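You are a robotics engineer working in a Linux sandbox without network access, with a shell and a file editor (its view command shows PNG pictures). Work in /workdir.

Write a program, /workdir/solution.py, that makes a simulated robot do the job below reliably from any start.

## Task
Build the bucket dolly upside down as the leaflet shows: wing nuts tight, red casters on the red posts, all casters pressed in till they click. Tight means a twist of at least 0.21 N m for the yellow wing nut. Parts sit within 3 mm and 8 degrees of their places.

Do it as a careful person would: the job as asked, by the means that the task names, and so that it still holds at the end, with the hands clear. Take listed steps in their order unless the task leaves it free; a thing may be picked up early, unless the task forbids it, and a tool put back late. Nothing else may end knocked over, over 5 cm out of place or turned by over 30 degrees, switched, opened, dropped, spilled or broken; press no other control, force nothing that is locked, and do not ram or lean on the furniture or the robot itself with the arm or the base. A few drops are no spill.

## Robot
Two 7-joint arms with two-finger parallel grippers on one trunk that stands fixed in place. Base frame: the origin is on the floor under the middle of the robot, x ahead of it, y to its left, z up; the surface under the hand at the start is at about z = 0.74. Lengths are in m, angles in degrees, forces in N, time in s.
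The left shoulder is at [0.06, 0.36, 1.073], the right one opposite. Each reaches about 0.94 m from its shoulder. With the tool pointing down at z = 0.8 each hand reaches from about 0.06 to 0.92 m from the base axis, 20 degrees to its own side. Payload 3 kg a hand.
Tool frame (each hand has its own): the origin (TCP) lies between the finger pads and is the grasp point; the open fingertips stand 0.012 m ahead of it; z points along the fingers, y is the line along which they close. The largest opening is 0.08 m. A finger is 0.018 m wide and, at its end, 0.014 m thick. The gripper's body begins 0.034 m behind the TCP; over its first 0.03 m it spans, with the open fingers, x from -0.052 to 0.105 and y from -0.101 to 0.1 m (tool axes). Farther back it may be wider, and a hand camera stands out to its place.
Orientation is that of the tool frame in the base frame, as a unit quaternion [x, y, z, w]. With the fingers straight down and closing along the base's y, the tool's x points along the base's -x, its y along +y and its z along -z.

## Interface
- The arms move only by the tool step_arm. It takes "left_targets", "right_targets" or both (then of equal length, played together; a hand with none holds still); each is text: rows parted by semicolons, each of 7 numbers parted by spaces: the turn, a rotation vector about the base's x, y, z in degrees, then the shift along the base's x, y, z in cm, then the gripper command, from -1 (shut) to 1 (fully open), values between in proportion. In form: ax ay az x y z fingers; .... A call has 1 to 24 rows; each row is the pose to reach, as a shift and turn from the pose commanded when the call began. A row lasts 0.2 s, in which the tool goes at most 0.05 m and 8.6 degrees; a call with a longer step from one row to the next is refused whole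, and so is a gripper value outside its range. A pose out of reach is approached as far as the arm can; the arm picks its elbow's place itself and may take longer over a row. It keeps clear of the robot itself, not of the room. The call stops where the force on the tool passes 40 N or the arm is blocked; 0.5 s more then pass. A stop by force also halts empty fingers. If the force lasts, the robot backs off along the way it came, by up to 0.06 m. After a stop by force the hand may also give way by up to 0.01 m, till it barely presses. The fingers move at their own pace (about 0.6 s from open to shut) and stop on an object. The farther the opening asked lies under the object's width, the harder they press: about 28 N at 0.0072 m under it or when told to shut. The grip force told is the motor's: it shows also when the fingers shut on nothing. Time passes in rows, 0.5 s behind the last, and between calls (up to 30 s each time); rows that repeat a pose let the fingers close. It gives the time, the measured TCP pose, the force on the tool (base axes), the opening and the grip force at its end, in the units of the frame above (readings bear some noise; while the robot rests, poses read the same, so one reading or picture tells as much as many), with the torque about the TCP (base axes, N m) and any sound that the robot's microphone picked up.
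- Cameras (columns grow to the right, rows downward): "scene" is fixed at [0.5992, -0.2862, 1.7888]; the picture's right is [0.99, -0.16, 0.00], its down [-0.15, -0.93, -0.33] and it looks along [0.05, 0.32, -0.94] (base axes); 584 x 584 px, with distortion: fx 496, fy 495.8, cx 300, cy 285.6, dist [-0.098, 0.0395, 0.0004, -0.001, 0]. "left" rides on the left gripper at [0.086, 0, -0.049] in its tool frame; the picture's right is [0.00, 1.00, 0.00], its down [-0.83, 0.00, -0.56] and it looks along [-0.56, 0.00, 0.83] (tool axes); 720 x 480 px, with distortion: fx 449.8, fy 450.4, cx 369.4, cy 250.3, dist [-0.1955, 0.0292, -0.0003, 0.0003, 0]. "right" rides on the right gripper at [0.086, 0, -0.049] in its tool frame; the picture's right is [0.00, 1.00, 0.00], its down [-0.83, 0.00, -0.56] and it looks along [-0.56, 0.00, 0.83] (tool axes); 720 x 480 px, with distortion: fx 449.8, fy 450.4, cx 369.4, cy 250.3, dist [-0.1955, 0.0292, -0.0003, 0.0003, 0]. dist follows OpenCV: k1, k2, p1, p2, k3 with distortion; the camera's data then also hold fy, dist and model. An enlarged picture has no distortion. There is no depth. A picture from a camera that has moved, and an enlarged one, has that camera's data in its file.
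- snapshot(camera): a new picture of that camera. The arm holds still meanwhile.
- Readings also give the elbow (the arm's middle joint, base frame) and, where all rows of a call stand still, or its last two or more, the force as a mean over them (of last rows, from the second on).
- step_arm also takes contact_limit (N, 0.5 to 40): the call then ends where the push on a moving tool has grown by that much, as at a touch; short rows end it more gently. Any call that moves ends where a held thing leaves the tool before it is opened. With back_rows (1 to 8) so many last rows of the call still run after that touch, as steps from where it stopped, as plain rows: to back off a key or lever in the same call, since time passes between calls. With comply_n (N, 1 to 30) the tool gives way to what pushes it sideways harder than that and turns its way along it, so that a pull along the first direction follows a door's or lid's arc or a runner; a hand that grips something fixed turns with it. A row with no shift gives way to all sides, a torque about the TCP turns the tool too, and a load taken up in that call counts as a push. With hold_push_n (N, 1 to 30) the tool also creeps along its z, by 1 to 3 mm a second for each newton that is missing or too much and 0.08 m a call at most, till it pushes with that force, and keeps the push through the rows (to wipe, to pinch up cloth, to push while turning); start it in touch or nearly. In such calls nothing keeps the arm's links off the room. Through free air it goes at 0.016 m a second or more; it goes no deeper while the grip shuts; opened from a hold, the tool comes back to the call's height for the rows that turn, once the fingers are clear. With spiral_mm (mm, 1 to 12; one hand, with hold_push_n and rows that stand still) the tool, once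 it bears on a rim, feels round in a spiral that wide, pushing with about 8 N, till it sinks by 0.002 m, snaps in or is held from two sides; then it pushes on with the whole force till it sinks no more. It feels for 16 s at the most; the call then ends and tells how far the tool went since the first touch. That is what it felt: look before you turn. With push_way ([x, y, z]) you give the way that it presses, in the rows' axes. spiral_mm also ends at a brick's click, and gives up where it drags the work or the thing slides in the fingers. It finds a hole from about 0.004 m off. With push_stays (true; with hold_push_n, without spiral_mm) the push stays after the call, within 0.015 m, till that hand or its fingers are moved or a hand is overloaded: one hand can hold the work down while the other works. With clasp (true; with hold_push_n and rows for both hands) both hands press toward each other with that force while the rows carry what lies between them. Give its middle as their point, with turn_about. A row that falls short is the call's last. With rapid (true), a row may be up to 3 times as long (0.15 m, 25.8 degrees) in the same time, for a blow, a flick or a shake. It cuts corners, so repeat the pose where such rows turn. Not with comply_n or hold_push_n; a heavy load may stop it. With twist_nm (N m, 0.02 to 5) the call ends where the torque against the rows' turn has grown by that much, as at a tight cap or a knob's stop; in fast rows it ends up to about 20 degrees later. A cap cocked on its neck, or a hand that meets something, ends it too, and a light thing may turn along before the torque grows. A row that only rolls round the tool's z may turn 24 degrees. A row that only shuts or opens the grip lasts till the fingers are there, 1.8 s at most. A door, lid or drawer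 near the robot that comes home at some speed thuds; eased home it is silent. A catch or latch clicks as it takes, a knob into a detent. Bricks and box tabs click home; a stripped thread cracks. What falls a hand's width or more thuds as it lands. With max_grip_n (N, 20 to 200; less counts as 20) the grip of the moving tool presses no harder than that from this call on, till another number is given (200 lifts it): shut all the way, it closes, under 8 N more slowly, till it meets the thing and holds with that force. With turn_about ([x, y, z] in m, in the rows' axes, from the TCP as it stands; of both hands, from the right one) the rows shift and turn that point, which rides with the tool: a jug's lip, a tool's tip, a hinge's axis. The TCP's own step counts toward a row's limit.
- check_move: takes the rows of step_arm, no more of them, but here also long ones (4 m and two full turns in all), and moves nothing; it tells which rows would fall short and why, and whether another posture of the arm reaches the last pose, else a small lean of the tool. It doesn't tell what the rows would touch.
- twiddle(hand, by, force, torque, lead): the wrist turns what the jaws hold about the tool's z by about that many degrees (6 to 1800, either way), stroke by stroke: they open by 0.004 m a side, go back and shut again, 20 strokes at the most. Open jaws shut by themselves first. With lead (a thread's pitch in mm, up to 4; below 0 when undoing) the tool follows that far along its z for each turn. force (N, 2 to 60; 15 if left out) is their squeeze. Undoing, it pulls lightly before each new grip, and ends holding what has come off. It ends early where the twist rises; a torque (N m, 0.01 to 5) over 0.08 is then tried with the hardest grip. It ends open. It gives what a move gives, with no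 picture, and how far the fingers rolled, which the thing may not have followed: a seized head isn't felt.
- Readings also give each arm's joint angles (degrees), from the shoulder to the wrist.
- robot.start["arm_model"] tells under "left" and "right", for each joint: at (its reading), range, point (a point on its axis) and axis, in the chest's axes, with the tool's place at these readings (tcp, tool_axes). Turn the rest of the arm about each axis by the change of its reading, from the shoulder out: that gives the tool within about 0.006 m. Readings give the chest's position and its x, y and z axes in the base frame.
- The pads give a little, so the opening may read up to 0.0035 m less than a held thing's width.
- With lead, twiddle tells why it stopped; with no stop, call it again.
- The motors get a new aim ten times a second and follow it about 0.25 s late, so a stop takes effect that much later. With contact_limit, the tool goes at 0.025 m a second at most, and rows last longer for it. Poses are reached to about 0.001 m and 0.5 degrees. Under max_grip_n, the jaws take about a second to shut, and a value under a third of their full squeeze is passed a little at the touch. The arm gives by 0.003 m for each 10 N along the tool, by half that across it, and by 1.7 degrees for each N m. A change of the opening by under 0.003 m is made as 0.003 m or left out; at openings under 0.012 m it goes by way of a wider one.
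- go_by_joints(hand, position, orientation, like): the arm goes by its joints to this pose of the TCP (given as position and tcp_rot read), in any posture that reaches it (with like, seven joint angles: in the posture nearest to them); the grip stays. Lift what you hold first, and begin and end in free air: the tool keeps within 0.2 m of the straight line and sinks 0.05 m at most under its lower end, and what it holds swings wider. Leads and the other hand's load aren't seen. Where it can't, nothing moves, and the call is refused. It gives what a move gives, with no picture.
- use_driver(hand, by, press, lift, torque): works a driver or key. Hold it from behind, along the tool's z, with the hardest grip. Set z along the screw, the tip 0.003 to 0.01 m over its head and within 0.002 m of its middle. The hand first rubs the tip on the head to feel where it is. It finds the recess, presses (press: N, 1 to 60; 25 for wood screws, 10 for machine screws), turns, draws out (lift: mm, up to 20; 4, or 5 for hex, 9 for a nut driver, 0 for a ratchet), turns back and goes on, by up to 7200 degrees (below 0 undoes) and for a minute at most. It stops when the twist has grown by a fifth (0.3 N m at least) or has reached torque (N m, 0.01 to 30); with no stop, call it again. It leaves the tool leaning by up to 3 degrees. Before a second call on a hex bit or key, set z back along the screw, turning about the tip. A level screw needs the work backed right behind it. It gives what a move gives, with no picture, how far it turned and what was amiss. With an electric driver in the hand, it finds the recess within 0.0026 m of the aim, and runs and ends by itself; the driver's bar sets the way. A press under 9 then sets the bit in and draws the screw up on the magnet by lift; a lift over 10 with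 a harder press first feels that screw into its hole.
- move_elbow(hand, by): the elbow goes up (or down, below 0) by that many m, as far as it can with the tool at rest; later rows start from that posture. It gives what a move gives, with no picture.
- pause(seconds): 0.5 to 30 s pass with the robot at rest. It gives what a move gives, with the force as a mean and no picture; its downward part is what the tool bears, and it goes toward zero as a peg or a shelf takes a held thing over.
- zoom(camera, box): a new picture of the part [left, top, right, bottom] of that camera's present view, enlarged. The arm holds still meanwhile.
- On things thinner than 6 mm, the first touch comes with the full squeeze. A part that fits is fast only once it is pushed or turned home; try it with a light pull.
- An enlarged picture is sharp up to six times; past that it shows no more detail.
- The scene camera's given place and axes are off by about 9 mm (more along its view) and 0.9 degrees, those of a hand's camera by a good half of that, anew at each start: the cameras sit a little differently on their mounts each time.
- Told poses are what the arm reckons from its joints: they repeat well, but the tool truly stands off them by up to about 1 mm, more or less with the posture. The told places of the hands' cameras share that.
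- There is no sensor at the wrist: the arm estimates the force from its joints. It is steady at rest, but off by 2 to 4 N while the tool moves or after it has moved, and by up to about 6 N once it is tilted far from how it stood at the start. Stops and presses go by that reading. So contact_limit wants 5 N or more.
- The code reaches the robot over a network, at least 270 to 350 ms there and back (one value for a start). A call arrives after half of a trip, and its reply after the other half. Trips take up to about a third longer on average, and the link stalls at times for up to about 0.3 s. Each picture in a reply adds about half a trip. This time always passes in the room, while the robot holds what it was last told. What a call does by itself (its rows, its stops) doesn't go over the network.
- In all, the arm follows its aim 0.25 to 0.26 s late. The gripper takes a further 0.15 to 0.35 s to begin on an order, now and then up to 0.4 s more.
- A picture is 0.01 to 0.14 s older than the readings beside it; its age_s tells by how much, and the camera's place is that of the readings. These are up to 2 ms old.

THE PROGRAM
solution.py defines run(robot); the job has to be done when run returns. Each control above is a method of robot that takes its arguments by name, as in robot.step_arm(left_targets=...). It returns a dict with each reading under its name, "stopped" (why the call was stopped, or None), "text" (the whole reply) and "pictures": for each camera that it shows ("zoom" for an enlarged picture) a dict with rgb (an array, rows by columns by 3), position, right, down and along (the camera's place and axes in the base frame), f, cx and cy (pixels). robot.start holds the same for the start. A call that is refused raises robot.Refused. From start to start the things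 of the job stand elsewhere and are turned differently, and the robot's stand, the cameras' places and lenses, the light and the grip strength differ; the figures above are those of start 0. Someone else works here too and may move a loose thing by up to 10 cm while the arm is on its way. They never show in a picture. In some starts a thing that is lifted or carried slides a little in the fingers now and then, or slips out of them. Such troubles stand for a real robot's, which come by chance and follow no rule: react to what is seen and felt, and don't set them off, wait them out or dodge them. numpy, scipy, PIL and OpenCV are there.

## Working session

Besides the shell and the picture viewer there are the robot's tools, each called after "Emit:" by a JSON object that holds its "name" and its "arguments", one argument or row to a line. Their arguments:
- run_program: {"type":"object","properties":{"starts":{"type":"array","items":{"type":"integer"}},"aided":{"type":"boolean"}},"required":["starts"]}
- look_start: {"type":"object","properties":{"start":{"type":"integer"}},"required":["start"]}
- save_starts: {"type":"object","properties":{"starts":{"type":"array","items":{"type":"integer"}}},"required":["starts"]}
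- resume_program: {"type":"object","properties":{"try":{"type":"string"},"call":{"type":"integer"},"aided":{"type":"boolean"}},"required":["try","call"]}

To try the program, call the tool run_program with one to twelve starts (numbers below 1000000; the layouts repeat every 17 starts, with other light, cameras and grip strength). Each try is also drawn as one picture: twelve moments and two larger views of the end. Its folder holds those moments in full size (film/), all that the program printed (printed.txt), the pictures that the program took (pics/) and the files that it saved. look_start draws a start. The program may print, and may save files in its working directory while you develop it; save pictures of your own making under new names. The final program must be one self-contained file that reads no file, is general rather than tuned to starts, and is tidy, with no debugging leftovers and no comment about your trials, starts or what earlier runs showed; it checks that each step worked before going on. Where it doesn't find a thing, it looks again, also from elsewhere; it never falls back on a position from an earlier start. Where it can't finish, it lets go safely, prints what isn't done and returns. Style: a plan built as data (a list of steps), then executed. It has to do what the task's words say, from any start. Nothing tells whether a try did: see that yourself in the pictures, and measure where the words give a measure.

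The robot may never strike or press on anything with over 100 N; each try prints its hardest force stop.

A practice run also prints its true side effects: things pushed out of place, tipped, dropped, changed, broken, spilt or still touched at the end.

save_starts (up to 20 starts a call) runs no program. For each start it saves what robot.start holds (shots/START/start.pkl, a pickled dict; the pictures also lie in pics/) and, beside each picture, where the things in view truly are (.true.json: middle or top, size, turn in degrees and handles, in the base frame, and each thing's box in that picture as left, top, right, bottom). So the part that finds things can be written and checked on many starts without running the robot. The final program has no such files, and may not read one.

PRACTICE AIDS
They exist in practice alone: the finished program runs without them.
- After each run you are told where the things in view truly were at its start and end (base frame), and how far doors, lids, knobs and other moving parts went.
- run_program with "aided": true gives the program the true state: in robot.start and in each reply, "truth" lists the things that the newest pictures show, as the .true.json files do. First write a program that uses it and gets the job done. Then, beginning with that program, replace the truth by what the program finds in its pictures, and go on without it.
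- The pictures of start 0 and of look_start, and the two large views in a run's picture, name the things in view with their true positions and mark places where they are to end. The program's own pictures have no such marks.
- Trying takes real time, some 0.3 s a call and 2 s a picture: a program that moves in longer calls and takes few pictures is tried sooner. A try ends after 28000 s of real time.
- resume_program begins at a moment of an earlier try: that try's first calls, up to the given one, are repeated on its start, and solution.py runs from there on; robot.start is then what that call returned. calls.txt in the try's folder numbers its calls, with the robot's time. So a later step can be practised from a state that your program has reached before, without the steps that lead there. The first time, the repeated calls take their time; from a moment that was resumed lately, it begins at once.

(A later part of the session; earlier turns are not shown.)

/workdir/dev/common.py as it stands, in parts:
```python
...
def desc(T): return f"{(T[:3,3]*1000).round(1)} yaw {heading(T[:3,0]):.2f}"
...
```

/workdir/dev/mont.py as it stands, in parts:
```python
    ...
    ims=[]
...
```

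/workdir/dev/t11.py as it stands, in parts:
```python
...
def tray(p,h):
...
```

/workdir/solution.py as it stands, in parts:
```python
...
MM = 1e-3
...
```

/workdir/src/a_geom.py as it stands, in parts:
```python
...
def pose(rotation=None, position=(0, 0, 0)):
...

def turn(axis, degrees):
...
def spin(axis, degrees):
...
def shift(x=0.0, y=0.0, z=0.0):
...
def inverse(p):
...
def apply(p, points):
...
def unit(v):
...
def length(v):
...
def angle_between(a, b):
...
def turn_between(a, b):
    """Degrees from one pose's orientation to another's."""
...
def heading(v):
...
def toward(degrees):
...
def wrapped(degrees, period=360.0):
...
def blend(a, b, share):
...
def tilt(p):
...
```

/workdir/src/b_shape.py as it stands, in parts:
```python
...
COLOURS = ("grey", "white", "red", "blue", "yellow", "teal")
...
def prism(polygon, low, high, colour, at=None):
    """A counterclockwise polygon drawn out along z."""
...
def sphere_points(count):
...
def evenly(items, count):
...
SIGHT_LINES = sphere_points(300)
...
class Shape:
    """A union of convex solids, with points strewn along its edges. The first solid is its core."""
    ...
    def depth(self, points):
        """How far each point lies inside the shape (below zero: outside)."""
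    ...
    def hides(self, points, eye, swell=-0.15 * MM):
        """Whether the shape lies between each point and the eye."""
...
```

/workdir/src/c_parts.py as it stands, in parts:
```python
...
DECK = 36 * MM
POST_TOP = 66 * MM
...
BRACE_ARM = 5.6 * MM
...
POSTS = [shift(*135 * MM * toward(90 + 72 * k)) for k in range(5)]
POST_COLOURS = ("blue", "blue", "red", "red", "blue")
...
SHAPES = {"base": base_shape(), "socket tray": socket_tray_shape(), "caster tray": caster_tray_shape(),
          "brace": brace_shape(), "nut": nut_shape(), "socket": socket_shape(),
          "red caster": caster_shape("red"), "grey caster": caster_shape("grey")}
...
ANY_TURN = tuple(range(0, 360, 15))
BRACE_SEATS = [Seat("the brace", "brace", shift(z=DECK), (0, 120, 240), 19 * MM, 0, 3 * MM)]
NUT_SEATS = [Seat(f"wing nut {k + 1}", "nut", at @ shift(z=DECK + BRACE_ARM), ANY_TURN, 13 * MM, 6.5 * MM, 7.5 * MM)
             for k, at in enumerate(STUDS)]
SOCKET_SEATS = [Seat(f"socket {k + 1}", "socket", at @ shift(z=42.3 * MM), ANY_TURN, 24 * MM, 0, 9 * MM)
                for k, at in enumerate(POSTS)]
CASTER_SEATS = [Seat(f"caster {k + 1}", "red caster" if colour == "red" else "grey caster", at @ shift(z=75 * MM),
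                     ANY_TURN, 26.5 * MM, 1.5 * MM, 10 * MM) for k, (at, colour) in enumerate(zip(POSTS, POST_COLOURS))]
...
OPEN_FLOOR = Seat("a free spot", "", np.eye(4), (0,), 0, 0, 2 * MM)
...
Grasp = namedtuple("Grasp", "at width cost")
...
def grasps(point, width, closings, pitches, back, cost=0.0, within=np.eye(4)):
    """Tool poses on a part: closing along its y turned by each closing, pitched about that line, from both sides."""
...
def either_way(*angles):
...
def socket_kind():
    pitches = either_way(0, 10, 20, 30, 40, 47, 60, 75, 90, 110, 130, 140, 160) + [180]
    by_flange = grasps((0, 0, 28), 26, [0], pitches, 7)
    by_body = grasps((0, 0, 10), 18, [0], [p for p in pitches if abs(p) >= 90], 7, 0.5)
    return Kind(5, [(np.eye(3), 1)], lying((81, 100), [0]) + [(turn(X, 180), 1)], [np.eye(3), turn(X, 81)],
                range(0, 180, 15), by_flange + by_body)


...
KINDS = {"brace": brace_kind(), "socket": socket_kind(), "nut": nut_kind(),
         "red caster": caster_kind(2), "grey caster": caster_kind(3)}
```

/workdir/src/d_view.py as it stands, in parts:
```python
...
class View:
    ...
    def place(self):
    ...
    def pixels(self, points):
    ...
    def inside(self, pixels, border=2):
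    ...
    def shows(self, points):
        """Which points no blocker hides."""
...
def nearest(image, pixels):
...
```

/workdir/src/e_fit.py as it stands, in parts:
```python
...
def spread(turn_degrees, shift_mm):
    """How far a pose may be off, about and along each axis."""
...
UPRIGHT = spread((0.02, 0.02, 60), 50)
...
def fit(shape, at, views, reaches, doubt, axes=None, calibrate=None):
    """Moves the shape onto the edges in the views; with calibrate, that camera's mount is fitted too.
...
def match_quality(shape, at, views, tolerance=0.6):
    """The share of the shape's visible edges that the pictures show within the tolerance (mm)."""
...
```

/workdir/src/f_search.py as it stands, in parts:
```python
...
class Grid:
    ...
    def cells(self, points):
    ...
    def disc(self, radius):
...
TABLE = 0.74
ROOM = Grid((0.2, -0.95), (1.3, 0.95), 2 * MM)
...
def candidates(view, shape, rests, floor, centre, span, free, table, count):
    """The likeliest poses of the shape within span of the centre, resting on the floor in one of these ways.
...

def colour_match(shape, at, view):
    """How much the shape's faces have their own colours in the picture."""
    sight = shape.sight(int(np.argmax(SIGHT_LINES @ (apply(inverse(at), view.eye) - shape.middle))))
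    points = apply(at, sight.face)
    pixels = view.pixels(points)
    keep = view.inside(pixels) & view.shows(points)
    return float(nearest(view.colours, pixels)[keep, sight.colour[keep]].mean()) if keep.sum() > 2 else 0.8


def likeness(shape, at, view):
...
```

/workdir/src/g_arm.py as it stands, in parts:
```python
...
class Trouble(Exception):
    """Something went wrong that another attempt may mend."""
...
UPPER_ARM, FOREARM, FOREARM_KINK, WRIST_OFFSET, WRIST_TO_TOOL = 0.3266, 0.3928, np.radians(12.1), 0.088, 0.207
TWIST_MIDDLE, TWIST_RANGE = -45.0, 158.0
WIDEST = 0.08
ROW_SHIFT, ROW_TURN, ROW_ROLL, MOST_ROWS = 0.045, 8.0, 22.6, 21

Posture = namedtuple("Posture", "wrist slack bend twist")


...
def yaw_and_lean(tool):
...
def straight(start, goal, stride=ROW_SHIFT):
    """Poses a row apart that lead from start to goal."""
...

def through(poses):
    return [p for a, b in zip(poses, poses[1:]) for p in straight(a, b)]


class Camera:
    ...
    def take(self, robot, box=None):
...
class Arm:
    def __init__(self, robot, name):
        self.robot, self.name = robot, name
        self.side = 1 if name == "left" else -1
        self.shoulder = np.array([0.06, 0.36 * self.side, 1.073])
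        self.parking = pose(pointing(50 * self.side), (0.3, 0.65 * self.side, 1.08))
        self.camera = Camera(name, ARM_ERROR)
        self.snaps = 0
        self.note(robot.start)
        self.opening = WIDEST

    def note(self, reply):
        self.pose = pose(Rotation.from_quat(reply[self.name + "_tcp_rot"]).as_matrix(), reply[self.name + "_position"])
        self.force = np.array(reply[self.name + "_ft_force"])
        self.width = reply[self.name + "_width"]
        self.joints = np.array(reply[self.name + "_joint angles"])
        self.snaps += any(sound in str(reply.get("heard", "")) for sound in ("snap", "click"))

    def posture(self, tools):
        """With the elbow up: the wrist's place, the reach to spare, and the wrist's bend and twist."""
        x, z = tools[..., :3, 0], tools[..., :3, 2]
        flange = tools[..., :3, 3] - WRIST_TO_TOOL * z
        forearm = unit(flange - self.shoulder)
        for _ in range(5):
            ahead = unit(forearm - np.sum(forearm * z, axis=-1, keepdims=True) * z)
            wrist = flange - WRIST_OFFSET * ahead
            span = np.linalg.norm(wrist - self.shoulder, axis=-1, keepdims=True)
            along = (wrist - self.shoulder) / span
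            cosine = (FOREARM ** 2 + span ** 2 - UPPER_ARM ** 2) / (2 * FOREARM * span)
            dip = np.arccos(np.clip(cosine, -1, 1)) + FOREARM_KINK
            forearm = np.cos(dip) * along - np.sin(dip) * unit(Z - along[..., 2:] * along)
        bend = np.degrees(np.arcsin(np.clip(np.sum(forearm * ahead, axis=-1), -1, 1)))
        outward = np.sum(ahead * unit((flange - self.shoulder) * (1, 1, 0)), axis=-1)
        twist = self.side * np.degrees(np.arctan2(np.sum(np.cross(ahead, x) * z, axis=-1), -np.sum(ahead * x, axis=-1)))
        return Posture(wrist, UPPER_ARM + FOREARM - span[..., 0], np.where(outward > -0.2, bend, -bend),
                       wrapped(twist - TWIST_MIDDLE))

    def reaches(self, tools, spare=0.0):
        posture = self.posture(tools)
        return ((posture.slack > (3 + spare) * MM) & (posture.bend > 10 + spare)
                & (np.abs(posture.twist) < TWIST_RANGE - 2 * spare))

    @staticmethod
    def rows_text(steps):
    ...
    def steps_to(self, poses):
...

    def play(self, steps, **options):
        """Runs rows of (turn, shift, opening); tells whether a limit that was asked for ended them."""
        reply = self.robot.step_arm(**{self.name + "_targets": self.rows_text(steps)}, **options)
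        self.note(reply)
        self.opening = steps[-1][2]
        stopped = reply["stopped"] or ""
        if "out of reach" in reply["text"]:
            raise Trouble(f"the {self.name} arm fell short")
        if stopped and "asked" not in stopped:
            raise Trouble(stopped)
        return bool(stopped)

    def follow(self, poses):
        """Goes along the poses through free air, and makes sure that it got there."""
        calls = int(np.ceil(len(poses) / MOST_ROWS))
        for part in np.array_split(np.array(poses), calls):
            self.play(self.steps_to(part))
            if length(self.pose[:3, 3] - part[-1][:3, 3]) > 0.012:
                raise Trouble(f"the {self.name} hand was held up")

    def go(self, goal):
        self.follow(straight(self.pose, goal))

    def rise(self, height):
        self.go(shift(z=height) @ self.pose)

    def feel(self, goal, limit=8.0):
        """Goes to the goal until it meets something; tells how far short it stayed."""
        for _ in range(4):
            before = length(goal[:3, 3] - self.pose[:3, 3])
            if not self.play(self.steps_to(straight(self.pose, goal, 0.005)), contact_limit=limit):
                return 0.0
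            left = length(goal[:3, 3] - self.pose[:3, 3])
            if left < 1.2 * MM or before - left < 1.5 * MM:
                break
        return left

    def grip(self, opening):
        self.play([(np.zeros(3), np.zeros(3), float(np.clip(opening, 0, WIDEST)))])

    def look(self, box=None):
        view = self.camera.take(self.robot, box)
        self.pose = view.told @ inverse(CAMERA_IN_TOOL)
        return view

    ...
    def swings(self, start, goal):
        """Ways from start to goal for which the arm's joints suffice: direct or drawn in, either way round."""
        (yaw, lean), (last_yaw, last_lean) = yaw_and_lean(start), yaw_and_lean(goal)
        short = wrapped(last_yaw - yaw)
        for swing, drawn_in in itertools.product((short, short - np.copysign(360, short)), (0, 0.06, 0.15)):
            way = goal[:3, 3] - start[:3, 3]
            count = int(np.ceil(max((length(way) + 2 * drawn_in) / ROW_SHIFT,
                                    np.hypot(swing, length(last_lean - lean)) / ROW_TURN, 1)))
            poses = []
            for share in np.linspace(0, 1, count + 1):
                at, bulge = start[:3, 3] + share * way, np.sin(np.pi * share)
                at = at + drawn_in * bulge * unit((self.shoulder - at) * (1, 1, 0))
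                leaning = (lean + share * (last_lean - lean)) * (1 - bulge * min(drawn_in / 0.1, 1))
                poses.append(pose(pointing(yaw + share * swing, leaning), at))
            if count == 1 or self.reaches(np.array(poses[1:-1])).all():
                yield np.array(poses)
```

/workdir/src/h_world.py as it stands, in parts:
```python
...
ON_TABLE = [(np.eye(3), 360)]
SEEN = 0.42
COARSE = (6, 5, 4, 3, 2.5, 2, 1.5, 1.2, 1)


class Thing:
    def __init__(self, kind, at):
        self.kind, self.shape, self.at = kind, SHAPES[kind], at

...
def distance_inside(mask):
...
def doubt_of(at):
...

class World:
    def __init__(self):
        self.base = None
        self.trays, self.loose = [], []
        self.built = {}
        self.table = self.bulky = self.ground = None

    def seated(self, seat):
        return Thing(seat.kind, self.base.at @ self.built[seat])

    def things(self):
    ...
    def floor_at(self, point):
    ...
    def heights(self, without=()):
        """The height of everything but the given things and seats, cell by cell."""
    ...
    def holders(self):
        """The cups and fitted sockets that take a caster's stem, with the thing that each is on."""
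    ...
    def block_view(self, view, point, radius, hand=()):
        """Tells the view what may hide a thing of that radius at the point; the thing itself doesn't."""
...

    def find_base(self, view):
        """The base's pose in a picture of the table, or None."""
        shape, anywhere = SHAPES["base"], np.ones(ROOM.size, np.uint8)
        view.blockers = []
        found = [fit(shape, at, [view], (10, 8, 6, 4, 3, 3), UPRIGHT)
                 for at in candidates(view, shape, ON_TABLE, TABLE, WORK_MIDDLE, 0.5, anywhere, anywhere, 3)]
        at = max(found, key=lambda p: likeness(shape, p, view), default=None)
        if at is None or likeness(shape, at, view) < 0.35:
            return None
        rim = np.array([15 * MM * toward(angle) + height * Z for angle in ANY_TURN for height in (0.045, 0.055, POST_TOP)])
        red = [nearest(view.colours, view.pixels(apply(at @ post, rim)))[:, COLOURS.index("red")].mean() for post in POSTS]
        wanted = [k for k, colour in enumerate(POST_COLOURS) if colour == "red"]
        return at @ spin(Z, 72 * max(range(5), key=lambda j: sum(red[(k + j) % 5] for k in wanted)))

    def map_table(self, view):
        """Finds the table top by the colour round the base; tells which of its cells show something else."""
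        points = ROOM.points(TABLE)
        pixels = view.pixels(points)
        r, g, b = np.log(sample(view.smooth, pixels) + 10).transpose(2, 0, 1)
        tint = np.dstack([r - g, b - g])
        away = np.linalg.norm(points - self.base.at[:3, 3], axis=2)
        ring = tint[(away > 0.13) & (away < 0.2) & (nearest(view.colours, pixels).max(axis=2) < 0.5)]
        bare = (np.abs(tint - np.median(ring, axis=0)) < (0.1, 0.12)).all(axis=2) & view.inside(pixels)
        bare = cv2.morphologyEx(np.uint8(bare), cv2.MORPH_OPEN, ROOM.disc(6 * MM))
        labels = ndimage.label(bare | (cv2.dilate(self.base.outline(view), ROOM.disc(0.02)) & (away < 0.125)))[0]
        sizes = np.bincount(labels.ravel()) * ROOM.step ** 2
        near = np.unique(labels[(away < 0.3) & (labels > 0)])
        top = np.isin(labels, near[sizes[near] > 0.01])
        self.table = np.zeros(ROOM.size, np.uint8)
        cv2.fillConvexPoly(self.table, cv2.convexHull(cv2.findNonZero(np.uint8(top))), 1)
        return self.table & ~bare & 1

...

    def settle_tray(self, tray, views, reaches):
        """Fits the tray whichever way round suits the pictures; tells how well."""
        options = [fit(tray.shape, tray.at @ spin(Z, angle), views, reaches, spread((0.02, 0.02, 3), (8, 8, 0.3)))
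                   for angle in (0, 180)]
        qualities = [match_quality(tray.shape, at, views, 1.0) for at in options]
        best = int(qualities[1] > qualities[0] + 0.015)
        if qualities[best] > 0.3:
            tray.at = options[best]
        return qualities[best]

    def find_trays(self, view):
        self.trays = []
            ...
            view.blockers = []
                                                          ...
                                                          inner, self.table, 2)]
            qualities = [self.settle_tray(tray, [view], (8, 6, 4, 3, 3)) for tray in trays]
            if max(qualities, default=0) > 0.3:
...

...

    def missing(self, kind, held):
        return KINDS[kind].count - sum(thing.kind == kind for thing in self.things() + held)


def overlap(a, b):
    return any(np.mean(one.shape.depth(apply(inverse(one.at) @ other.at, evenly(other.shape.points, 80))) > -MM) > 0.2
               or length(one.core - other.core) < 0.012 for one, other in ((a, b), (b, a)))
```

```bash
cd /workdir; python - <<'E'
p='src/c_parts.py'; s=open(p).read()
s=s.replace('''at @ shift(z=DECK + BRACE_ARM), ANY_TURN, 13 * MM''','''at @ shift(z=DECK + BRACE_ARM), ANY_TURN[:12], 13 * MM''')
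s=s.replace('''at @ shift(z=42.3 * MM), ANY_TURN, 24 * MM''','''at @ shift(z=42.3 * MM), (0,), 24 * MM''')
s=s.replace("range(0, 180, 15), by_flange + by_body)","ANY_TURN, by_flange + by_body)")
s+='''PINCHES = grasps((11, 0, 50), 20, [0], either_way(0, 8, 16, 24, 32), 6.5)
'''
open(p,'w').write(s)

p='src/g_arm.py'; s=open(p).read()
s=s.replace('''Posture = namedtuple("Posture", "wrist slack bend twist")
''','''FINGER = Shape([prism([(0, -34), (27, -34), (27, -24), (14, 12), (0, 12)], -9.5, 9.5, "grey", pose(np.array([Y, Z, X]).T))], 10)

Posture = namedtuple("Posture", "wrist forearm hinge slack bend twist")
''')
s=s.replace('''def through(poses):
    return [p for a, b in zip(poses, poses[1:]) for p in straight(a, b)]
''','''def near(a, b, distance, degrees):
    return length(a[:3, 3] - b[:3, 3]) < distance and turn_between(a, b) < degrees
''')
s=s.replace('''        self.width = reply[self.name + "_width"]
''','''        self.width = reply[self.name + "_width"]
        self.squeeze = reply[self.name + "_gripper_force"]
''')
s=s.replace('''        self.force = np.array(reply[self.name + "_ft_force"])
''','')
s=s.replace('''        self.opening = WIDEST

''','''        self.opening = WIDEST
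        self.home_joints = None

''',1)
s=s.replace('''"""With the elbow up: the wrist's place, the reach to spare, and the wrist's bend and twist."""''','''"""With the elbow up: the wrist's place and axes, the reach to spare, and the wrist's bend and twist."""''')
s=s.replace('''        return Posture(wrist, UPPER_ARM + FOREARM - span[..., 0], np.where(outward > -0.2, bend, -bend),
                       wrapped(twist - TWIST_MIDDLE))''','''        return Posture(wrist, forearm, np.cross(ahead, z), UPPER_ARM + FOREARM - span[..., 0],
                       np.where(outward > -0.2, bend, -bend), wrapped(twist - TWIST_MIDDLE))''')
s=s.replace('''        return ((posture.slack > (3 + spare) * MM) & (posture.bend > 10 + spare)
                & (np.abs(posture.twist) < TWIST_RANGE - 2 * spare))
''','''        return ((posture.slack > (3 + spare) * MM) & (posture.bend > 10 + 2 * spare)
                & (np.abs(posture.twist) < TWIST_RANGE - 2 * spare))

    def inward(self, point):
        return unit((self.shoulder - point) * (1, 1, 0))

    def raised(self, tool, height):
        """The tool at that height or above, drawn in as far as the reach demands."""
        if height <= tool[2, 3]:
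            return tool
        tool = shift(z=height - tool[2, 3]) @ tool
        return shift(*max(0.0, 1.2 * (4 * MM - self.posture(tool).slack)) * self.inward(tool[:3, 3])) @ tool

    def fingers(self):
        """The fingers as shapes that hide things from the camera."""
        return [(FINGER, self.pose @ spin(Z, angle) @ shift(y=self.width / 2)) for angle in (0, 180)]
''')
a=s.index("    def play("); b=s.index("    def look(")
s=s[:a]+'''    def play(self, steps, **options):
        """Runs rows of (turn, shift, opening); tells whether a limit that was asked for ended them."""
        rotation, move, opening = steps[-1]
        aim = pose(turn(rotation, 1) @ self.pose[:3, :3], self.pose[:3, 3] + move)
        reply = self.robot.step_arm(**{self.name + "_targets": self.rows_text(steps)}, **options)
        self.note(reply)
        self.opening = opening
        stopped = reply["stopped"] or ""
        if "out of reach" in reply["text"]:
            raise Trouble(f"the {self.name} arm fell short")
        if stopped and "asked" not in stopped:
            raise Trouble(stopped)
        if not stopped and "hold_push_n" not in options and near(self.pose, aim, 2.5 * MM, 2):
            self.pose = aim
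        return bool(stopped)

    def follow(self, poses):
        """Goes along the poses through free air, and makes sure that it got there."""
        for part in np.array_split(np.array(poses), int(np.ceil(len(poses) / MOST_ROWS))):
            self.play(self.steps_to(part))
            if not near(self.pose, part[-1], 0.012, 5):
                raise Trouble(f"the {self.name} hand was held up")

    def go(self, goal, stride=ROW_SHIFT):
        self.follow(straight(self.pose, goal, stride))

    def go_by_joints(self, goal, like=None):
        options = {} if like is None else {"like": [float(angle) for angle in like]}
        self.note(self.robot.go_by_joints(hand=self.name, position=goal[:3, 3].tolist(),
                                          orientation=Rotation.from_matrix(goal[:3, :3]).as_quat().tolist(), **options))

    def feel(self, goal, limit=8.0):
        """Goes to the goal until it meets something; tells how far short it stayed."""
        for _ in range(5):
            before = length(goal[:3, 3] - self.pose[:3, 3])
            if not self.play(self.steps_to(straight(self.pose, goal, max(0.005, before / MOST_ROWS))), contact_limit=limit):
                return 0.0
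            left = length(goal[:3, 3] - self.pose[:3, 3])
            if left < 1.2 * MM or before - left < 1.5 * MM:
                break
        return left

    def grip(self, opening):
        self.play([(np.zeros(3), np.zeros(3), float(np.clip(opening, 0, WIDEST)))])

    @staticmethod
    def roll_steps(start, end, opening, rise=(0.0, 0.0), rate=ROW_ROLL):
        """Rows that turn the upright tool from one angle and height to another."""
        shares = np.linspace(0, 1, int(np.ceil(abs(end - start) / rate + 1e-6)) + 1)[1:]
        return [((start + k * (end - start)) * Z, (rise[0] + k * (rise[1] - rise[0])) * Z, opening) for k in shares]

'''+s[b:]
s=s.replace('''    def look(self, box=None):
        view = self.camera.take(self.robot, box)''','''    def look(self):
        view = self.camera.take(self.robot)''')
s=s.replace("unit((self.shoulder - at) * (1, 1, 0))\n","self.inward(at)\n")
s=s.replace("self.reaches(np.array(poses[1:-1])).all()","self.reaches(np.array(poses[1:-1]), -2).all()")
s=s.replace("itertools.product((short, short - np.copysign(360, short)), (0, 0.06, 0.15))","itertools.product((short, short - np.copysign(360, short)), (0, 0.03, 0.06, 0.15))")
open(p,'w').write(s)

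p='src/h_world.py'; s=open(p).read()
a=s.index("    def find_base("); b=s.index("    def map_table")
s=s[:a]+s[b:]
s=s.replace('''class World:
''','''def find_base(view, centre, span):
    """The base's pose in a picture, told apart from its turned likenesses by the red posts."""
    shape, anywhere = SHAPES["base"], np.ones(ROOM.size, np.uint8)
    view.blockers = []
    found = [fit(shape, at, [view], (10, 8, 6, 4, 3, 3), UPRIGHT)
             for at in candidates(view, shape, ON_TABLE, TABLE, centre, span, anywhere, anywhere, 3)]
    at = max(found, key=lambda p: likeness(shape, p, view), default=None)
    if at is None or likeness(shape, at, view) < 0.3:
        return None
    rim = np.array([15 * MM * toward(angle) + height * Z for angle in ANY_TURN for height in (0.045, 0.055, POST_TOP)])
    red = [nearest(view.colours, view.pixels(apply(at @ post, rim)))[:, COLOURS.index("red")].mean() for post in POSTS]
    wanted = [k for k, colour in enumerate(POST_COLOURS) if colour == "red"]
    return at @ spin(Z, 72 * max(range(5), key=lambda j: sum(red[(k + j) % 5] for k in wanted)))


def share_in_sight(thing, view):
    """How much of the thing lies in the picture with no blocker before it."""
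    points = apply(thing.at, sight_of(thing.shape, thing.at, view).face)
    ahead = (points - view.eye) @ view.place[:3, 2] > 0.03
    return float(np.mean(ahead & view.inside(view.pixels(points)) & view.shows(points)))


def overlap(a, b):
    return any(np.mean(one.shape.depth(apply(inverse(one.at) @ other.at, evenly(other.shape.points, 80))) > -MM) > 0.2
               or length(one.core - other.core) < 0.012 for one, other in ((a, b), (b, a)))


class World:
''')
s=s[:s.rindex("\n\ndef overlap(a, b):")]
a=s.index("    def settle_tray("); b=s.index("    def find_trays")
s=s[:a]+'''    def settle_tray(self, tray, view, reaches):
        """Fits the tray whichever way round suits the picture; tells how well."""
        starts = [tray.at @ shift(*5 * MM * way) for way in (0 * X, X, -X, Y, -Y)] + [tray.at @ spin(Z, 180)]
        options = [fit(tray.shape, at, [view], reaches, spread((0.02, 0.02, 3), (8, 8, 0.3))) for at in starts]
        qualities = [match_quality(tray.shape, at, [view], 1.0) - 0.015 * (k > 0) for k, at in enumerate(options)]
        if max(qualities) > 0.3:
            tray.at = options[int(np.argmax(qualities))]
        return max(qualities)

'''+s[b:]
s=s.replace("self.settle_tray(tray, [view], (8, 6, 4, 3, 3))","self.settle_tray(tray, view, (6, 4, 3, 3))")
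s=s.replace('''    def missing(self, kind, held):
        return KINDS[kind].count - sum(thing.kind == kind for thing in self.things() + held)
''','''    def refit(self, thing, view, hand=()):
        """Fits a known thing anew to a close picture; tells how well it shows there."""
        self.block_view(view, thing.core, thing.shape.radius, hand)
        if thing in self.trays:
            return self.settle_tray(thing, view, (4, 3, 2, 1.5))
        doubt = spread((0.02, 0.02, 2), (5, 5, 1)) if thing is self.base else doubt_of(thing.at)
        options = (fit(thing.shape, thing.at, [view], reaches, doubt) for reaches in (FINE, COARSE))
        quality, at = max(((likeness(thing.shape, at, view), at) for at in options), key=lambda pair: pair[0])
        if quality > SEEN:
            thing.at = at
        return quality

    def review(self, view, hand):
        """Fits anew all that a close picture shows well."""
        for thing in [self.base] + self.trays + self.loose:
            view.blockers = list(hand)
            if share_in_sight(thing, view) > (0.7 if thing in self.loose else 0.2):
                self.refit(thing, view, hand)

    def sits(self, seat, at):
        """Whether a part at this pose is in the seat, pressed or screwed home or not yet."""
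        local = inverse(self.base.at @ seat.at) @ at
        askew = min(abs(wrapped(heading(local[:3, 0]) - angle)) for angle in seat.turns) if seat in BRACE_SEATS else 0
        return (length(local[:2, 3]) < 2.5 * MM and -2 * MM < local[2, 3] < seat.rests_at + 2.2 * MM
                and tilt(local) < (15 if seat in NUT_SEATS else 6) and askew < 5)
''')
s=s.replace("COARSE = (6, 5, 4, 3, 2.5, 2, 1.5, 1.2, 1)\n","COARSE = (6, 5, 4, 3, 2.5, 2, 1.5, 1.2, 1)\nFINE = (2, 1.5, 1.2, 1, 0.8)\n")
open(p,'w').write(s)
p='src/f_search.py'; s=open(p).read()
s=s.replace('''def colour_match(shape, at, view):
    """How much the shape's faces have their own colours in the picture."""
    sight = shape.sight(int(np.argmax(SIGHT_LINES @ (apply(inverse(at), view.eye) - shape.middle))))
''','''def sight_of(shape, at, view):
    return shape.sight(int(np.argmax(SIGHT_LINES @ (apply(inverse(at), view.eye) - shape.middle))))


def colour_match(shape, at, view):
    """How much the shape's faces have their own colours in the picture."""
    sight = sight_of(shape, at, view)
''')
open(p,'w').write(s)
E
cat > src/i_plan.py <<'E'


# ---------------------------------------------------------------- choosing grasps, places and ways

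def box_points(xs, ys, zs):
    return np.array(list(itertools.product(xs, ys, zs)), float) * MM


def carried(tools, points):
    """Points given in the tool's frame, for each of many tool poses."""
    return points @ tools[:, :3, :3].transpose(0, 2, 1) + tools[:, None, :3, 3]


def ramp(value, fine, bad):
    return np.clip((value - fine) / (bad - fine), 0, 1)


STAND_OFF, HOVER, FINGER_SLACK = 70 * MM, 18 * MM, 4.5 * MM
BODY = np.vstack([box_points((-20, 0, 20), range(-100, 101, 20), [-34]), box_points((-32, 32), range(-100, 101, 20), (-65, -100)),
                  box_points((-52, -36), (-16, 16), (-44, -66, -90)), box_points((75, 105), (-15, 15), (-40, -75)),
                  box_points([52], [0], [-70]), box_points((-40, 0, 40), (-40, 0, 40), (-125, -160)),
                  box_points((-20, 20), (75, 100), [-130])])
BALL = 65 * MM * sphere_points(30)[14:]
ONE_FINGER = np.vstack([box_points((-9, -3, 3, 9), (0.5, 6, 12, 18.5), [12])]
                       + [box_points((-9, 0, 9), (0.5, 10, thick), [z]) for z, thick in ((0, 20), (-12, 25), (-24, 31))])
FINGERS = np.vstack([ONE_FINGER, ONE_FINGER * (1, -1, 1)])
RELAY_COST, DEAD_END, GOOD_ENOUGH = 3.0, 40.0, 8.0

Target = namedtuple("Target", "seat anchor at")
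Pick = namedtuple("Pick", "cost arm thing width tool")
Place = namedtuple("Place", "cost target tool")


@dataclass
class Load:
    """A part in a hand, with its pose in the tool's frame."""
    arm: Arm
    kind: str
    within: np.ndarray
    width: float


class Relief:
    """The height of everything, widened by three margins."""

    def __init__(self, heights):
        self.tight, self.wide, self.broad = (cv2.dilate(heights, ROOM.disc(radius * MM)) for radius in (2, 6, 14))

    @staticmethod
    def above(heights, points):
        return (points[..., 2] - heights[ROOM.cells(points)]).min(axis=-1)

    def finger_room(self, tools, widths):
        """The room under the fingers, a little wider open than the widths, with the least and with a good margin."""
        points = carried(tools, FINGERS + np.sign(FINGERS) * Y * np.reshape(widths, (-1, 1, 1)) / 2)
        return self.above(self.tight, points), self.above(self.wide, points)

    def body_room(self, arm, tools):
        """The room under the gripper's body, its camera and the links of the wrist."""
        posture = arm.posture(tools)
        links = np.stack([tools[:, :3, 3] - WRIST_TO_TOOL * tools[:, :3, 2], posture.wrist, posture.wrist + 0.085 * posture.hinge,
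                          posture.wrist + 0.06 * posture.hinge - 0.13 * posture.forearm], axis=1)
        balls = (links[:, :, None] + BALL).reshape(len(tools), 4 * len(BALL), 3)
        return np.minimum(self.above(self.broad, carried(tools, BODY)), self.above(self.broad, balls) - 8 * MM)


class Planner:
    def __init__(self, world, arms):
        self.world, self.arms = world, arms
        self.failures = []

    def strain(self, arm, relief, tools, widths):
        """What it costs to work at these tool poses: infinite where the arm doesn't reach or the hand doesn't fit."""
        shape = tools.shape[:-2]
        tools, widths = tools.reshape(-1, 4, 4), np.broadcast_to(widths, shape).ravel()
        cost = np.full(len(tools), np.inf)
        lean = np.degrees(np.arccos(np.clip(-tools[:, 2, 2], -1, 1)))
        usable = np.flatnonzero((lean < 62) & (np.linalg.norm(tools[:, :2, 3] - arm.shoulder[:2], axis=1) < 0.95))
        for index in np.array_split(usable, 1 + len(usable) // 8000):
            index = index[arm.reaches(tools[index])]
            index = index[arm.reaches(tools[index] @ shift(z=-STAND_OFF)) & arm.reaches(shift(z=0.045) @ tools[index])]
            tight, wide = relief.finger_room(tools[index], widths[index])
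            index, tight, wide = (values[tight > MM] for values in (index, tight, wide))
            body = np.minimum(relief.body_room(arm, tools[index]), relief.body_room(arm, tools[index] @ shift(z=-STAND_OFF)))
            posture = arm.posture(tools[index])
            cost[index] = (np.where(body > 2 * MM, ramp(body, 15 * MM, 2 * MM), np.inf) + (lean[index] / 30) ** 2
                           + 1.5 * ramp(wide, 0, -8 * MM) + 0.7 * ramp(tight, 3.5 * MM, MM)
                           + ramp(posture.slack, 15 * MM, 3 * MM) + ramp(posture.bend, 22, 10)
                           + ramp(np.abs(posture.twist), 125, TWIST_RANGE) + np.abs(posture.twist) / 400)
        for failed_arm, failed in self.failures:
            alike = np.sum(tools[:, :3, :3] * failed[:3, :3], axis=(1, 2)) > 2.85
            cost += 2.5 * (failed_arm is arm) * alike * (np.linalg.norm(tools[:, :3, 3] - failed[:3, 3], axis=1) < 0.025)
        return cost.reshape(shape)

    @staticmethod
    def way_cost(arm, tools):
        """A small cost for getting to these poses, so that a choice once made is kept."""
        far = np.linalg.norm(tools[..., :3, 3] - arm.pose[:3, 3], axis=-1)
        turned = np.sum(tools[..., :3, :3] * arm.pose[:3, :3], axis=(-2, -1))
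        return 0.6 * ramp(far, 0.1, 0.6) + 0.6 * ramp(turned, 2.99, 2.93) + 0.6 * ramp(far, 0.075, 0.1)

    def free_spots(self, relief):
        """Flat places well inside the table: some that both hands reach, and some of the roomiest."""
        world = self.world
        low = cv2.erode(relief.tight, ROOM.disc(0.012))
        flat = (relief.broad - low < 1.5 * MM) & (distance_inside(world.table) > 0.05) & (world.bulky == 0)
        points = ROOM.points(TABLE)[::10, ::10].reshape(-1, 3)
        points = points[flat[ROOM.cells(points)]]
        points[:, 2] = [world.floor_at(point) for point in points]
        reach = np.array([np.linalg.norm(points[:, :2] - arm.shoulder[:2], axis=1) for arm in self.arms])
        room = np.minimum(distance_inside(relief.tight < TABLE + 0.02)[ROOM.cells(points)], 0.11)
        away = np.linalg.norm(points - world.base.core, axis=1)
        usable = (reach.min(axis=0) < 0.79) & (away < 0.5) & (np.abs(relief.tight[ROOM.cells(points)] - points[:, 2]) < 3 * MM)
        spots = []
        for merit, total in ((room / 2 - reach.max(axis=0), 7), (room - away / 8, 14)):
            for k in np.argsort(-merit):
                if usable[k] and len(spots) < total and all(length(points[k] - spot) > 0.05 for spot in spots):
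                    spots.append(points[k])
        return spots

    def relays(self, kind, relief, upturned):
        """Where a part may be set down on its way, to be taken anew."""
        shape, targets = SHAPES[kind], []
        rests = KINDS[kind].set_down if upturned or kind.endswith("caster") else KINDS[kind].set_down[:1]
        outline = evenly(shape.points, 120)
        for spot, rest in itertools.product(self.free_spots(relief), rests):
            for yaw in ANY_TURN[:1] if kind == "socket" and rest[2, 2] > 0.99 else ANY_TURN:
                at = pose(turn(Z, yaw) @ rest)
                at[:3, 3] = spot - apply(at, shape.middle) * (1, 1, 0) - apply(at, shape.corners)[:, 2].min() * Z
                if relief.wide[ROOM.cells(apply(at, outline))].max() < spot[2] + 2.5 * MM:
                    targets.append(Target(OPEN_FLOOR, None, at))
        if kind.endswith("caster"):
            targets += [Target(seat, anchor, anchor.at @ seat.at @ spin(Z, angle))
                        for seat, anchor in self.world.holders() for angle in seat.turns
                        if seat.kind != kind and self.vacant(anchor.at @ seat.at)]
        return targets

    def vacant(self, at):
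        """Whether no loose part is in or over the mouth of a seat."""
        around = at[:3, 3] + np.array([radius * MM * toward(angle) for radius in (0, 10, 20) for angle in ANY_TURN[::2]])
        return not any(thing.shape.hides(apply(inverse(thing.at), around - 2 * MM * Z), apply(inverse(thing.at), around + Z)).any()
                       for thing in self.world.loose)

    def seat_value(self, seat, angle):
        """Far seats come first, while the hand has room; a caster's wheel had better point the right way at once."""
        point = apply(self.world.base.at, seat.at[:3, 3])
        nearness = 0.9 - min(length((point - arm.shoulder)[:2]) for arm in self.arms)
        return (6 * nearness + abs(wrapped(angle)) / 120) if seat in CASTER_SEATS else 0.0

    def outlook(self, kind, seats, relief, relays):
        """The targets for a kind of part, the cost that remains at each, and the least cost in all for each arm and grasp."""
        base = self.world.base
        finals = [(seat, angle) for seat in seats if seat.kind == kind and self.vacant(base.at @ seat.at) for angle in seat.turns]
        targets = [Target(seat, base, base.at @ seat.at @ spin(Z, angle)) for seat, angle in finals] + relays
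        values = np.array([self.seat_value(*final) for final in finals] + [DEAD_END] * len(relays))
        if not targets:
            return targets, values, {arm: np.inf for arm in self.arms}
        tools, widths, own = self.tools_for(kind, [shift(z=t.seat.let_go_at) @ t.at for t in targets], KINDS[kind].grasps)
        costs = {arm: self.strain(arm, relief, tools, widths).min(axis=1) for arm in self.arms}
        extra = np.array([RELAY_COST + (t.anchor is base) for t in relays])
        for _ in range(4):
            onward = {arm: (costs[arm] + values[:, None]).min(axis=0) for arm in self.arms}
            again = np.min([(costs[arm] + own + onward[arm]).min(axis=1) for arm in self.arms], axis=0)
            values[len(finals):] = np.minimum(again[len(finals):] + extra, DEAD_END)
        return targets, values, onward

    @staticmethod
    def tools_for(kind, poses, grasps):
        """Tool poses by pose, symmetry and grasp; and each grasp's width and own cost."""
        turns = np.array([spin(Z, angle) for angle in KINDS[kind].symmetries])
        at, widths, own = (np.array(column) for column in zip(*grasps))
        return np.array(poses)[:, None, None] @ turns[:, None] @ at, widths, own

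    def buried(self, thing):
        """Whether another loose part lies over this one."""
        points = apply(thing.at, evenly(thing.shape.points, 100))
        return any(other.shape.hides(apply(inverse(other.at), points), apply(inverse(other.at), points + Z), -MM).sum() > 3
                   for other in self.world.loose if other is not thing)

    def choose_pick(self, things, seats):
        """The part, arm and grasp with which one of the seats is filled most easily."""
        relief, best = Relief(self.world.heights()), Pick(np.inf, None, None, None, None)
        around = {thing: Relief(self.world.heights([thing])) for thing in things}
        for with_relays in (False, True):
            for kind in sorted({thing.kind for thing in things}):
                own_things = [thing for thing in things if thing.kind == kind]
                relays = self.relays(kind, relief, any(tilt(t.at) > 100 for t in own_things)) if with_relays else []
                onward = self.outlook(kind, seats, relief, relays)[2]
                for thing, arm in itertools.product(own_things, self.arms):
                    tools, widths, own = self.tools_for(kind, [thing.at], KINDS[kind].grasps)
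                    cost = (self.strain(arm, around[thing], tools, widths) + own + onward[arm] + self.way_cost(arm, tools)
                            + 4 * self.buried(thing) + 3 * thing.misses)
                    k = np.unravel_index(cost.argmin(), cost.shape)
                    best = min(best, Pick(cost[k], arm, thing, widths[k[2]], tools[k]), key=lambda pick: pick.cost)
            if best.cost < GOOD_ENOUGH:
                break
        if best.arm is None:
            raise Trouble(f"no grasp fits the {things[0].kind}")
        return best

    def choose_place(self, load, seats):
        """Where the held part goes next, and the tool's pose for the part to end there."""
        relief, best = Relief(self.world.heights()), Place(np.inf, None, None)
        upturned = angle_between(load.within[:3, 2], -Z) > 60
        for with_relays in (False, True):
            relays = self.relays(load.kind, relief, upturned) if with_relays else []
            targets, values, _ = self.outlook(load.kind, seats, relief, relays)
            if targets:
                tools = self.tools_for(load.kind, [t.at for t in targets], [Grasp(inverse(load.within), load.width, 0)])[0][:, :, 0]
                lifted = np.array([shift(z=t.seat.let_go_at) for t in targets])[:, None] @ tools
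                cost = self.strain(load.arm, relief, lifted, load.width) + values[:, None] + self.way_cost(load.arm, tools)
                k = np.unravel_index(cost.argmin(), cost.shape)
                best = min(best, Place(cost[k], targets[k[0]], tools[k]), key=lambda place: place.cost)
            if best.cost < GOOD_ENOUGH:
                break
        if best.target is None:
            raise Trouble(f"no place takes the {load.kind} as it is held")
        return best

    def route(self, arm, goal, width, load):
        """Rows that lead over everything to the goal, as low as may be; None if the joints allow no way."""
        relief = Relief(self.world.heights())
        for height in min(arm.pose[2, 3], goal[2, 3]) + np.arange(0, 0.31, 0.025):
            start, end = arm.raised(arm.pose, height), arm.raised(goal, height)
            for way in arm.swings(start, end):
                tools = np.array([blend(a, b, share) for a, b in zip(way, way[1:]) for share in (0, 1 / 3, 2 / 3)] + [end])
                rooms = [relief.finger_room(tools, width)[1], relief.body_room(arm, tools)]
                if load is not None:
                    rooms.append(relief.above(relief.wide, carried(tools @ load.within, evenly(SHAPES[load.kind].points, 80))))
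                if np.min(rooms) > 13 * MM:
                    up = [] if start is arm.pose else straight(arm.pose, start) + [start]
                    return up + list(way[1:]) + ([] if end is goal else [end] + straight(end, goal))
        return None

    def base_shift(self):
        """How to move the base so that its studs and posts are within easy reach, clear of all else."""
        world, base = self.world, self.world.base
        others = cv2.dilate(world.heights([base, *world.built]), ROOM.disc(6 * MM))
        outline = apply(base.at, base.shape.points)
        on_table = distance_inside(world.table)

        def shortfall(move):
            def far(seats):
                points = np.array([apply(base.at, seat.at[:3, 3]) + move for seat in seats])
                return np.min([np.linalg.norm(points[:, :2] - arm.shoulder[:2], axis=1) for arm in self.arms], axis=0)
            return 10 * np.sum((far(NUT_SEATS) - 0.775).clip(0)) + np.sum((far(CASTER_SEATS) - 0.785).clip(0)) + 0.15 * length(move)

        def clear(move):
            way = outline + np.linspace(0, 1, 16)[1:, None, None] * move
            grazed = (others[ROOM.cells(way)] > way[..., 2] + 2 * MM).sum(axis=1)
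            at_first = (others[ROOM.cells(outline)] > outline[:, 2] + 2 * MM).sum()
            return grazed.max() <= at_first and on_table[ROOM.cells(base.core + move)] > 0.125

        moves = sorted(box_points(range(0, -201, -5), range(-60, 61, 10), [0]), key=shortfall)
        best = next((move for move in moves if not move.any() or clear(move)))
        return best if shortfall(best) < shortfall(np.zeros(3)) - 0.012 else None
E
sed -i 's/        self.kind, self.shape, self.at = kind, SHAPES\[kind\], at/&\n        self.misses = 0/' src/h_world.py
sed -i 's/\[a-h\]_/[a-j]_/' dev/common.py
cat > dev/t13.py <<'E'
from common import *
class Fake:
    start={f'{h}_{k}':v for h in('left','right') for k,v in dict(tcp_rot=[0,1,0,0],position=[.6,0,1],width=.08,gripper_force=0).items()}
    for h in('left','right'): start[h+'_joint angles']=[0]*7
def loadworld(w):
    W=World(); W.table,W.bulky,W.ground=w['table'],w['bulky'],w['ground']
    for k,at in w['things']:
        t=Thing(k,at)
        if k=='base': W.base=t
        elif 'tray' in k: W.trays.append(t)
        else: W.loose.append(t)
    return W
def td(a,T):
    y,l=yaw_and_lean(T); p=a.posture(T); return f"({T[0,3]:.2f},{T[1,3]:.2f}) lean {length(l):.0f}@{heading(l):.0f} tw {p.twist:.0f} bend {p.bend:.0f} sl {p.slack*1e3:.0f}"
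def simulate(W,verbose=True):
    arms=[Arm(Fake,'left'),Arm(Fake,'right')]
    for a in arms: a.pose=a.parking
    P=Planner(W,arms); m=P.base_shift(); print('shift',m,desc(W.base.at)); n=0; noroute=0
    if m is not None: W.base.at=shift(*m)@W.base.at
    def trav(a,g,w,load):
        nonlocal noroute
        for o in arms:
            if o is not a: o.pose=o.parking
        r=P.route(a,g,w,load); a.pose=g
        if r is None: noroute+=1; print('     NO ROUTE')
        return len(r or [])
    for seats in(BRACE_SEATS,NUT_SEATS,SOCKET_SEATS,CASTER_SEATS):
        for _ in range(14):
            todo=[s for s in seats if s not in W.built]
            if not todo: break
            t=time.time()
            try:
                p=P.choose_pick([x for x in W.loose if x.kind in {s.kind for s in todo}],todo); a=p.arm
                r1=trav(a,p.tool@shift(z=-STAND_OFF),p.width,None); W.loose.remove(p.thing); load=Load(a,p.thing.kind,inverse(p.tool)@p.thing.at,p.width); a.pose=shift(z=.035)@p.tool
                q=P.choose_place(load,todo); r2=trav(a,shift(z=q.target.seat.mouth+HOVER)@q.tool,p.width,load); a.pose=q.tool@shift(z=-STAND_OFF); n+=1
            except Trouble as e: print('  TROUBLE',e); return
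            s=q.target.seat; at=q.tool@load.within
            if s in todo and s.kind==load.kind: W.built[s]=inverse(W.base.at)@at
            else: W.loose.append(Thing(load.kind,at))
            if verbose and(seats is CASTER_SEATS or s not in todo or p.cost>5): print(f"  {a.name[0]} {load.kind:11} t{tilt(p.thing.at):.0f} w{p.width*1e3:.0f} c{p.cost:.1f} {td(a,p.tool)} -> {s.name}{'' if s in W.built else '*'} c{q.cost:.1f} {td(a,q.tool)} rows {r1},{r2} {time.time()-t:.0f}s")
    print('  moves',n,'left',[s.name for s in CASTER_SEATS+SOCKET_SEATS if s not in W.built])
if __name__=='__main__':
    for s in sys.argv[1:]: print('start',s); simulate(loadworld(pickle.load(open(f'/workdir/dev/world{s}.pkl','rb'))))
E
cd dev; OMP_NUM_THREADS=1 python t13.py 2 7 8 > /tmp/a 2>&1 & OMP_NUM_THREADS=1 python t13.py 5 10 14 >/tmp/b 2>&1; wait; cat /tmp/a /tmp/b
```

```text
start 2
shift [-0.095 -0.05   0.   ] [ 781.  -102.   740.5] yaw -95.72
  r grey caster t0 w30 c2.1 (0.65,-0.34) lean 0@4 tw -39 bend 31 sl 217 -> caster 1 c1.5 (0.82,-0.17) lean 0@19 tw -26 bend 63 sl 25 rows 5,9 2s
  r red caster  t82 w50 c9.6 (0.72,-0.41) lean 22@-102 tw -16 bend 47 sl 119 -> caster 3 c8.1 (0.58,-0.07) lean 62@140 tw -77 bend 88 sl 97 rows 6,13 7s
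  r grey caster t95 w50 c14.3 (0.82,-0.39) lean 7@-70 tw 30 bend 48 sl 46 -> a free spot* c12.9 (0.62,0.03) lean 0@0 tw 145 bend 38 sl 114 rows 15,18 7s
  r grey caster t90 w50 c8.4 (0.62,0.03) lean 30@-85 tw 4 bend 70 sl 50 -> caster 2 c7.4 (0.73,-0.03) lean 62@73 tw -110 bend 46 sl 122 rows 26,18 6s
  TROUBLE no grasp fits the red caster
start 7
shift [-0.095  0.03   0.   ] [788.1 -43.8 740.1] yaw 90.02
  r grey caster t0 w30 c5.3 (0.66,-0.29) lean 20@93 tw 107 bend 38 sl 197 -> caster 2 c3.4 (0.65,-0.13) lean 20@-90 tw -5 bend 55 sl 141 rows 12,25 2s
  TROUBLE no grasp fits the red caster
start 8
shift [-0.1   0.05  0.  ] [793.8  64.1 739.9] yaw -88.24
  TROUBLE no grasp fits the nut
start 5
shift [-0.045 -0.01   0.   ] [726.2 -89.8 739.9] yaw -177.84
  r grey caster t0 w30 c2.6 (0.60,-0.35) lean 0@141 tw -44 bend 27 sl 262 -> caster 2 c2.3 (0.80,-0.14) lean 0@66 tw 60 bend 61 sl 32 rows 18,16 1s
  r grey caster t90 w10 c14.1 (0.83,-0.37) lean 1@-168 tw -30 bend 55 sl 30 -> a free spot* c12.6 (0.60,-0.10) lean 0@0 tw -34 bend 31 sl 203 rows 10,13 7s
  l grey caster t90 w50 c11.9 (0.57,-0.05) lean 0@0 tw 9 bend 38 sl 145 -> a free spot* c11.1 (0.57,-0.06) lean 0@0 tw 40 bend 37 sl 147 rows 18,4 6s
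  r grey caster t90 w50 c9.2 (0.56,-0.06) lean 40@-25 tw -1 bend 34 sl 225 -> caster 1 c6.3 (0.67,-0.24) lean 53@76 tw -116 bend 52 sl 195 rows 27,14 5s
  TROUBLE no grasp fits the red caster
start 10
shift [-0.045 -0.01   0.   ] [ 726.6 -143.5  738.2] yaw -90.53
  l socket      t0 w26 c4.5 (0.79,0.23) lean 0@-73 tw 99 bend 48 sl 63 -> a free spot* c4.0 (0.66,0.15) lean 0@-180 tw 109 bend 33 sl 165 rows 16,4 1s
  r grey caster t0 w30 c2.2 (0.60,-0.40) lean 0@76 tw -49 bend 27 sl 261 -> caster 1 c1.6 (0.82,-0.16) lean 0@131 tw -30 bend 63 sl 26 rows 17,11 1s
  r grey caster t79 w50 c10.8 (0.82,-0.34) lean 29@-63 tw -27 bend 42 sl 65 -> caster 2 c7.3 (0.72,-0.04) lean 61@121 tw -128 bend 89 sl 20 rows 5,17 6s
  r red caster  t91 w50 c13.5 (0.65,-0.42) lean 1@-65 tw -56 bend 26 sl 206 -> a free spot* c12.6 (0.68,0.10) lean 0@0 tw -73 bend 56 sl 24 rows 19,25 8s
  r red caster  t90 w50 c9.2 (0.68,0.10) lean 30@-5 tw -53 bend 27 sl 74 -> caster 3 c8.2 (0.56,-0.08) lean 62@131 tw -78 bend 84 sl 138 rows 5,17 10s
  TROUBLE no grasp fits the red caster
start 14
shift [-0.11 -0.06  0.  ] [801.4 -93.3 741.1] yaw -91.26
  r grey caster t0 w30 c2.2 (0.65,-0.35) lean 0@92 tw -44 bend 31 sl 212 -> caster 1 c1.5 (0.83,-0.17) lean 0@90 tw -29 bend 65 sl 17 rows 6,9 2s
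  r red caster  t91 w50 c12.9 (0.83,-0.29) lean 2@-121 tw -84 bend 59 sl 19 -> a free spot* c11.9 (0.61,0.03) lean 0@0 tw -45 bend 37 sl 122 rows 6,17 11s
  r red caster  t90 w50 c8.4 (0.61,0.03) lean 40@-75 tw 2 bend 74 sl 53 -> caster 3 c6.3 (0.58,-0.08) lean 50@149 tw -102 bend 87 sl 103 rows 6,15 6s
  r grey caster t98 w50 c13.8 (0.83,-0.42) lean 21@94 tw 84 bend 68 sl 8 -> a free spot* c11.2 (0.60,0.02) lean 0@0 tw -30 bend 35 sl 137 rows 27,30 7s
  r grey caster t90 w50 c7.2 (0.60,0.02) lean 40@-30 tw -7 bend 40 sl 145 -> caster 2 c5.7 (0.72,-0.03) lean 50@104 tw -76 bend 64 sl 69 rows 8,15 1s
  TROUBLE no grasp fits the red caster
```

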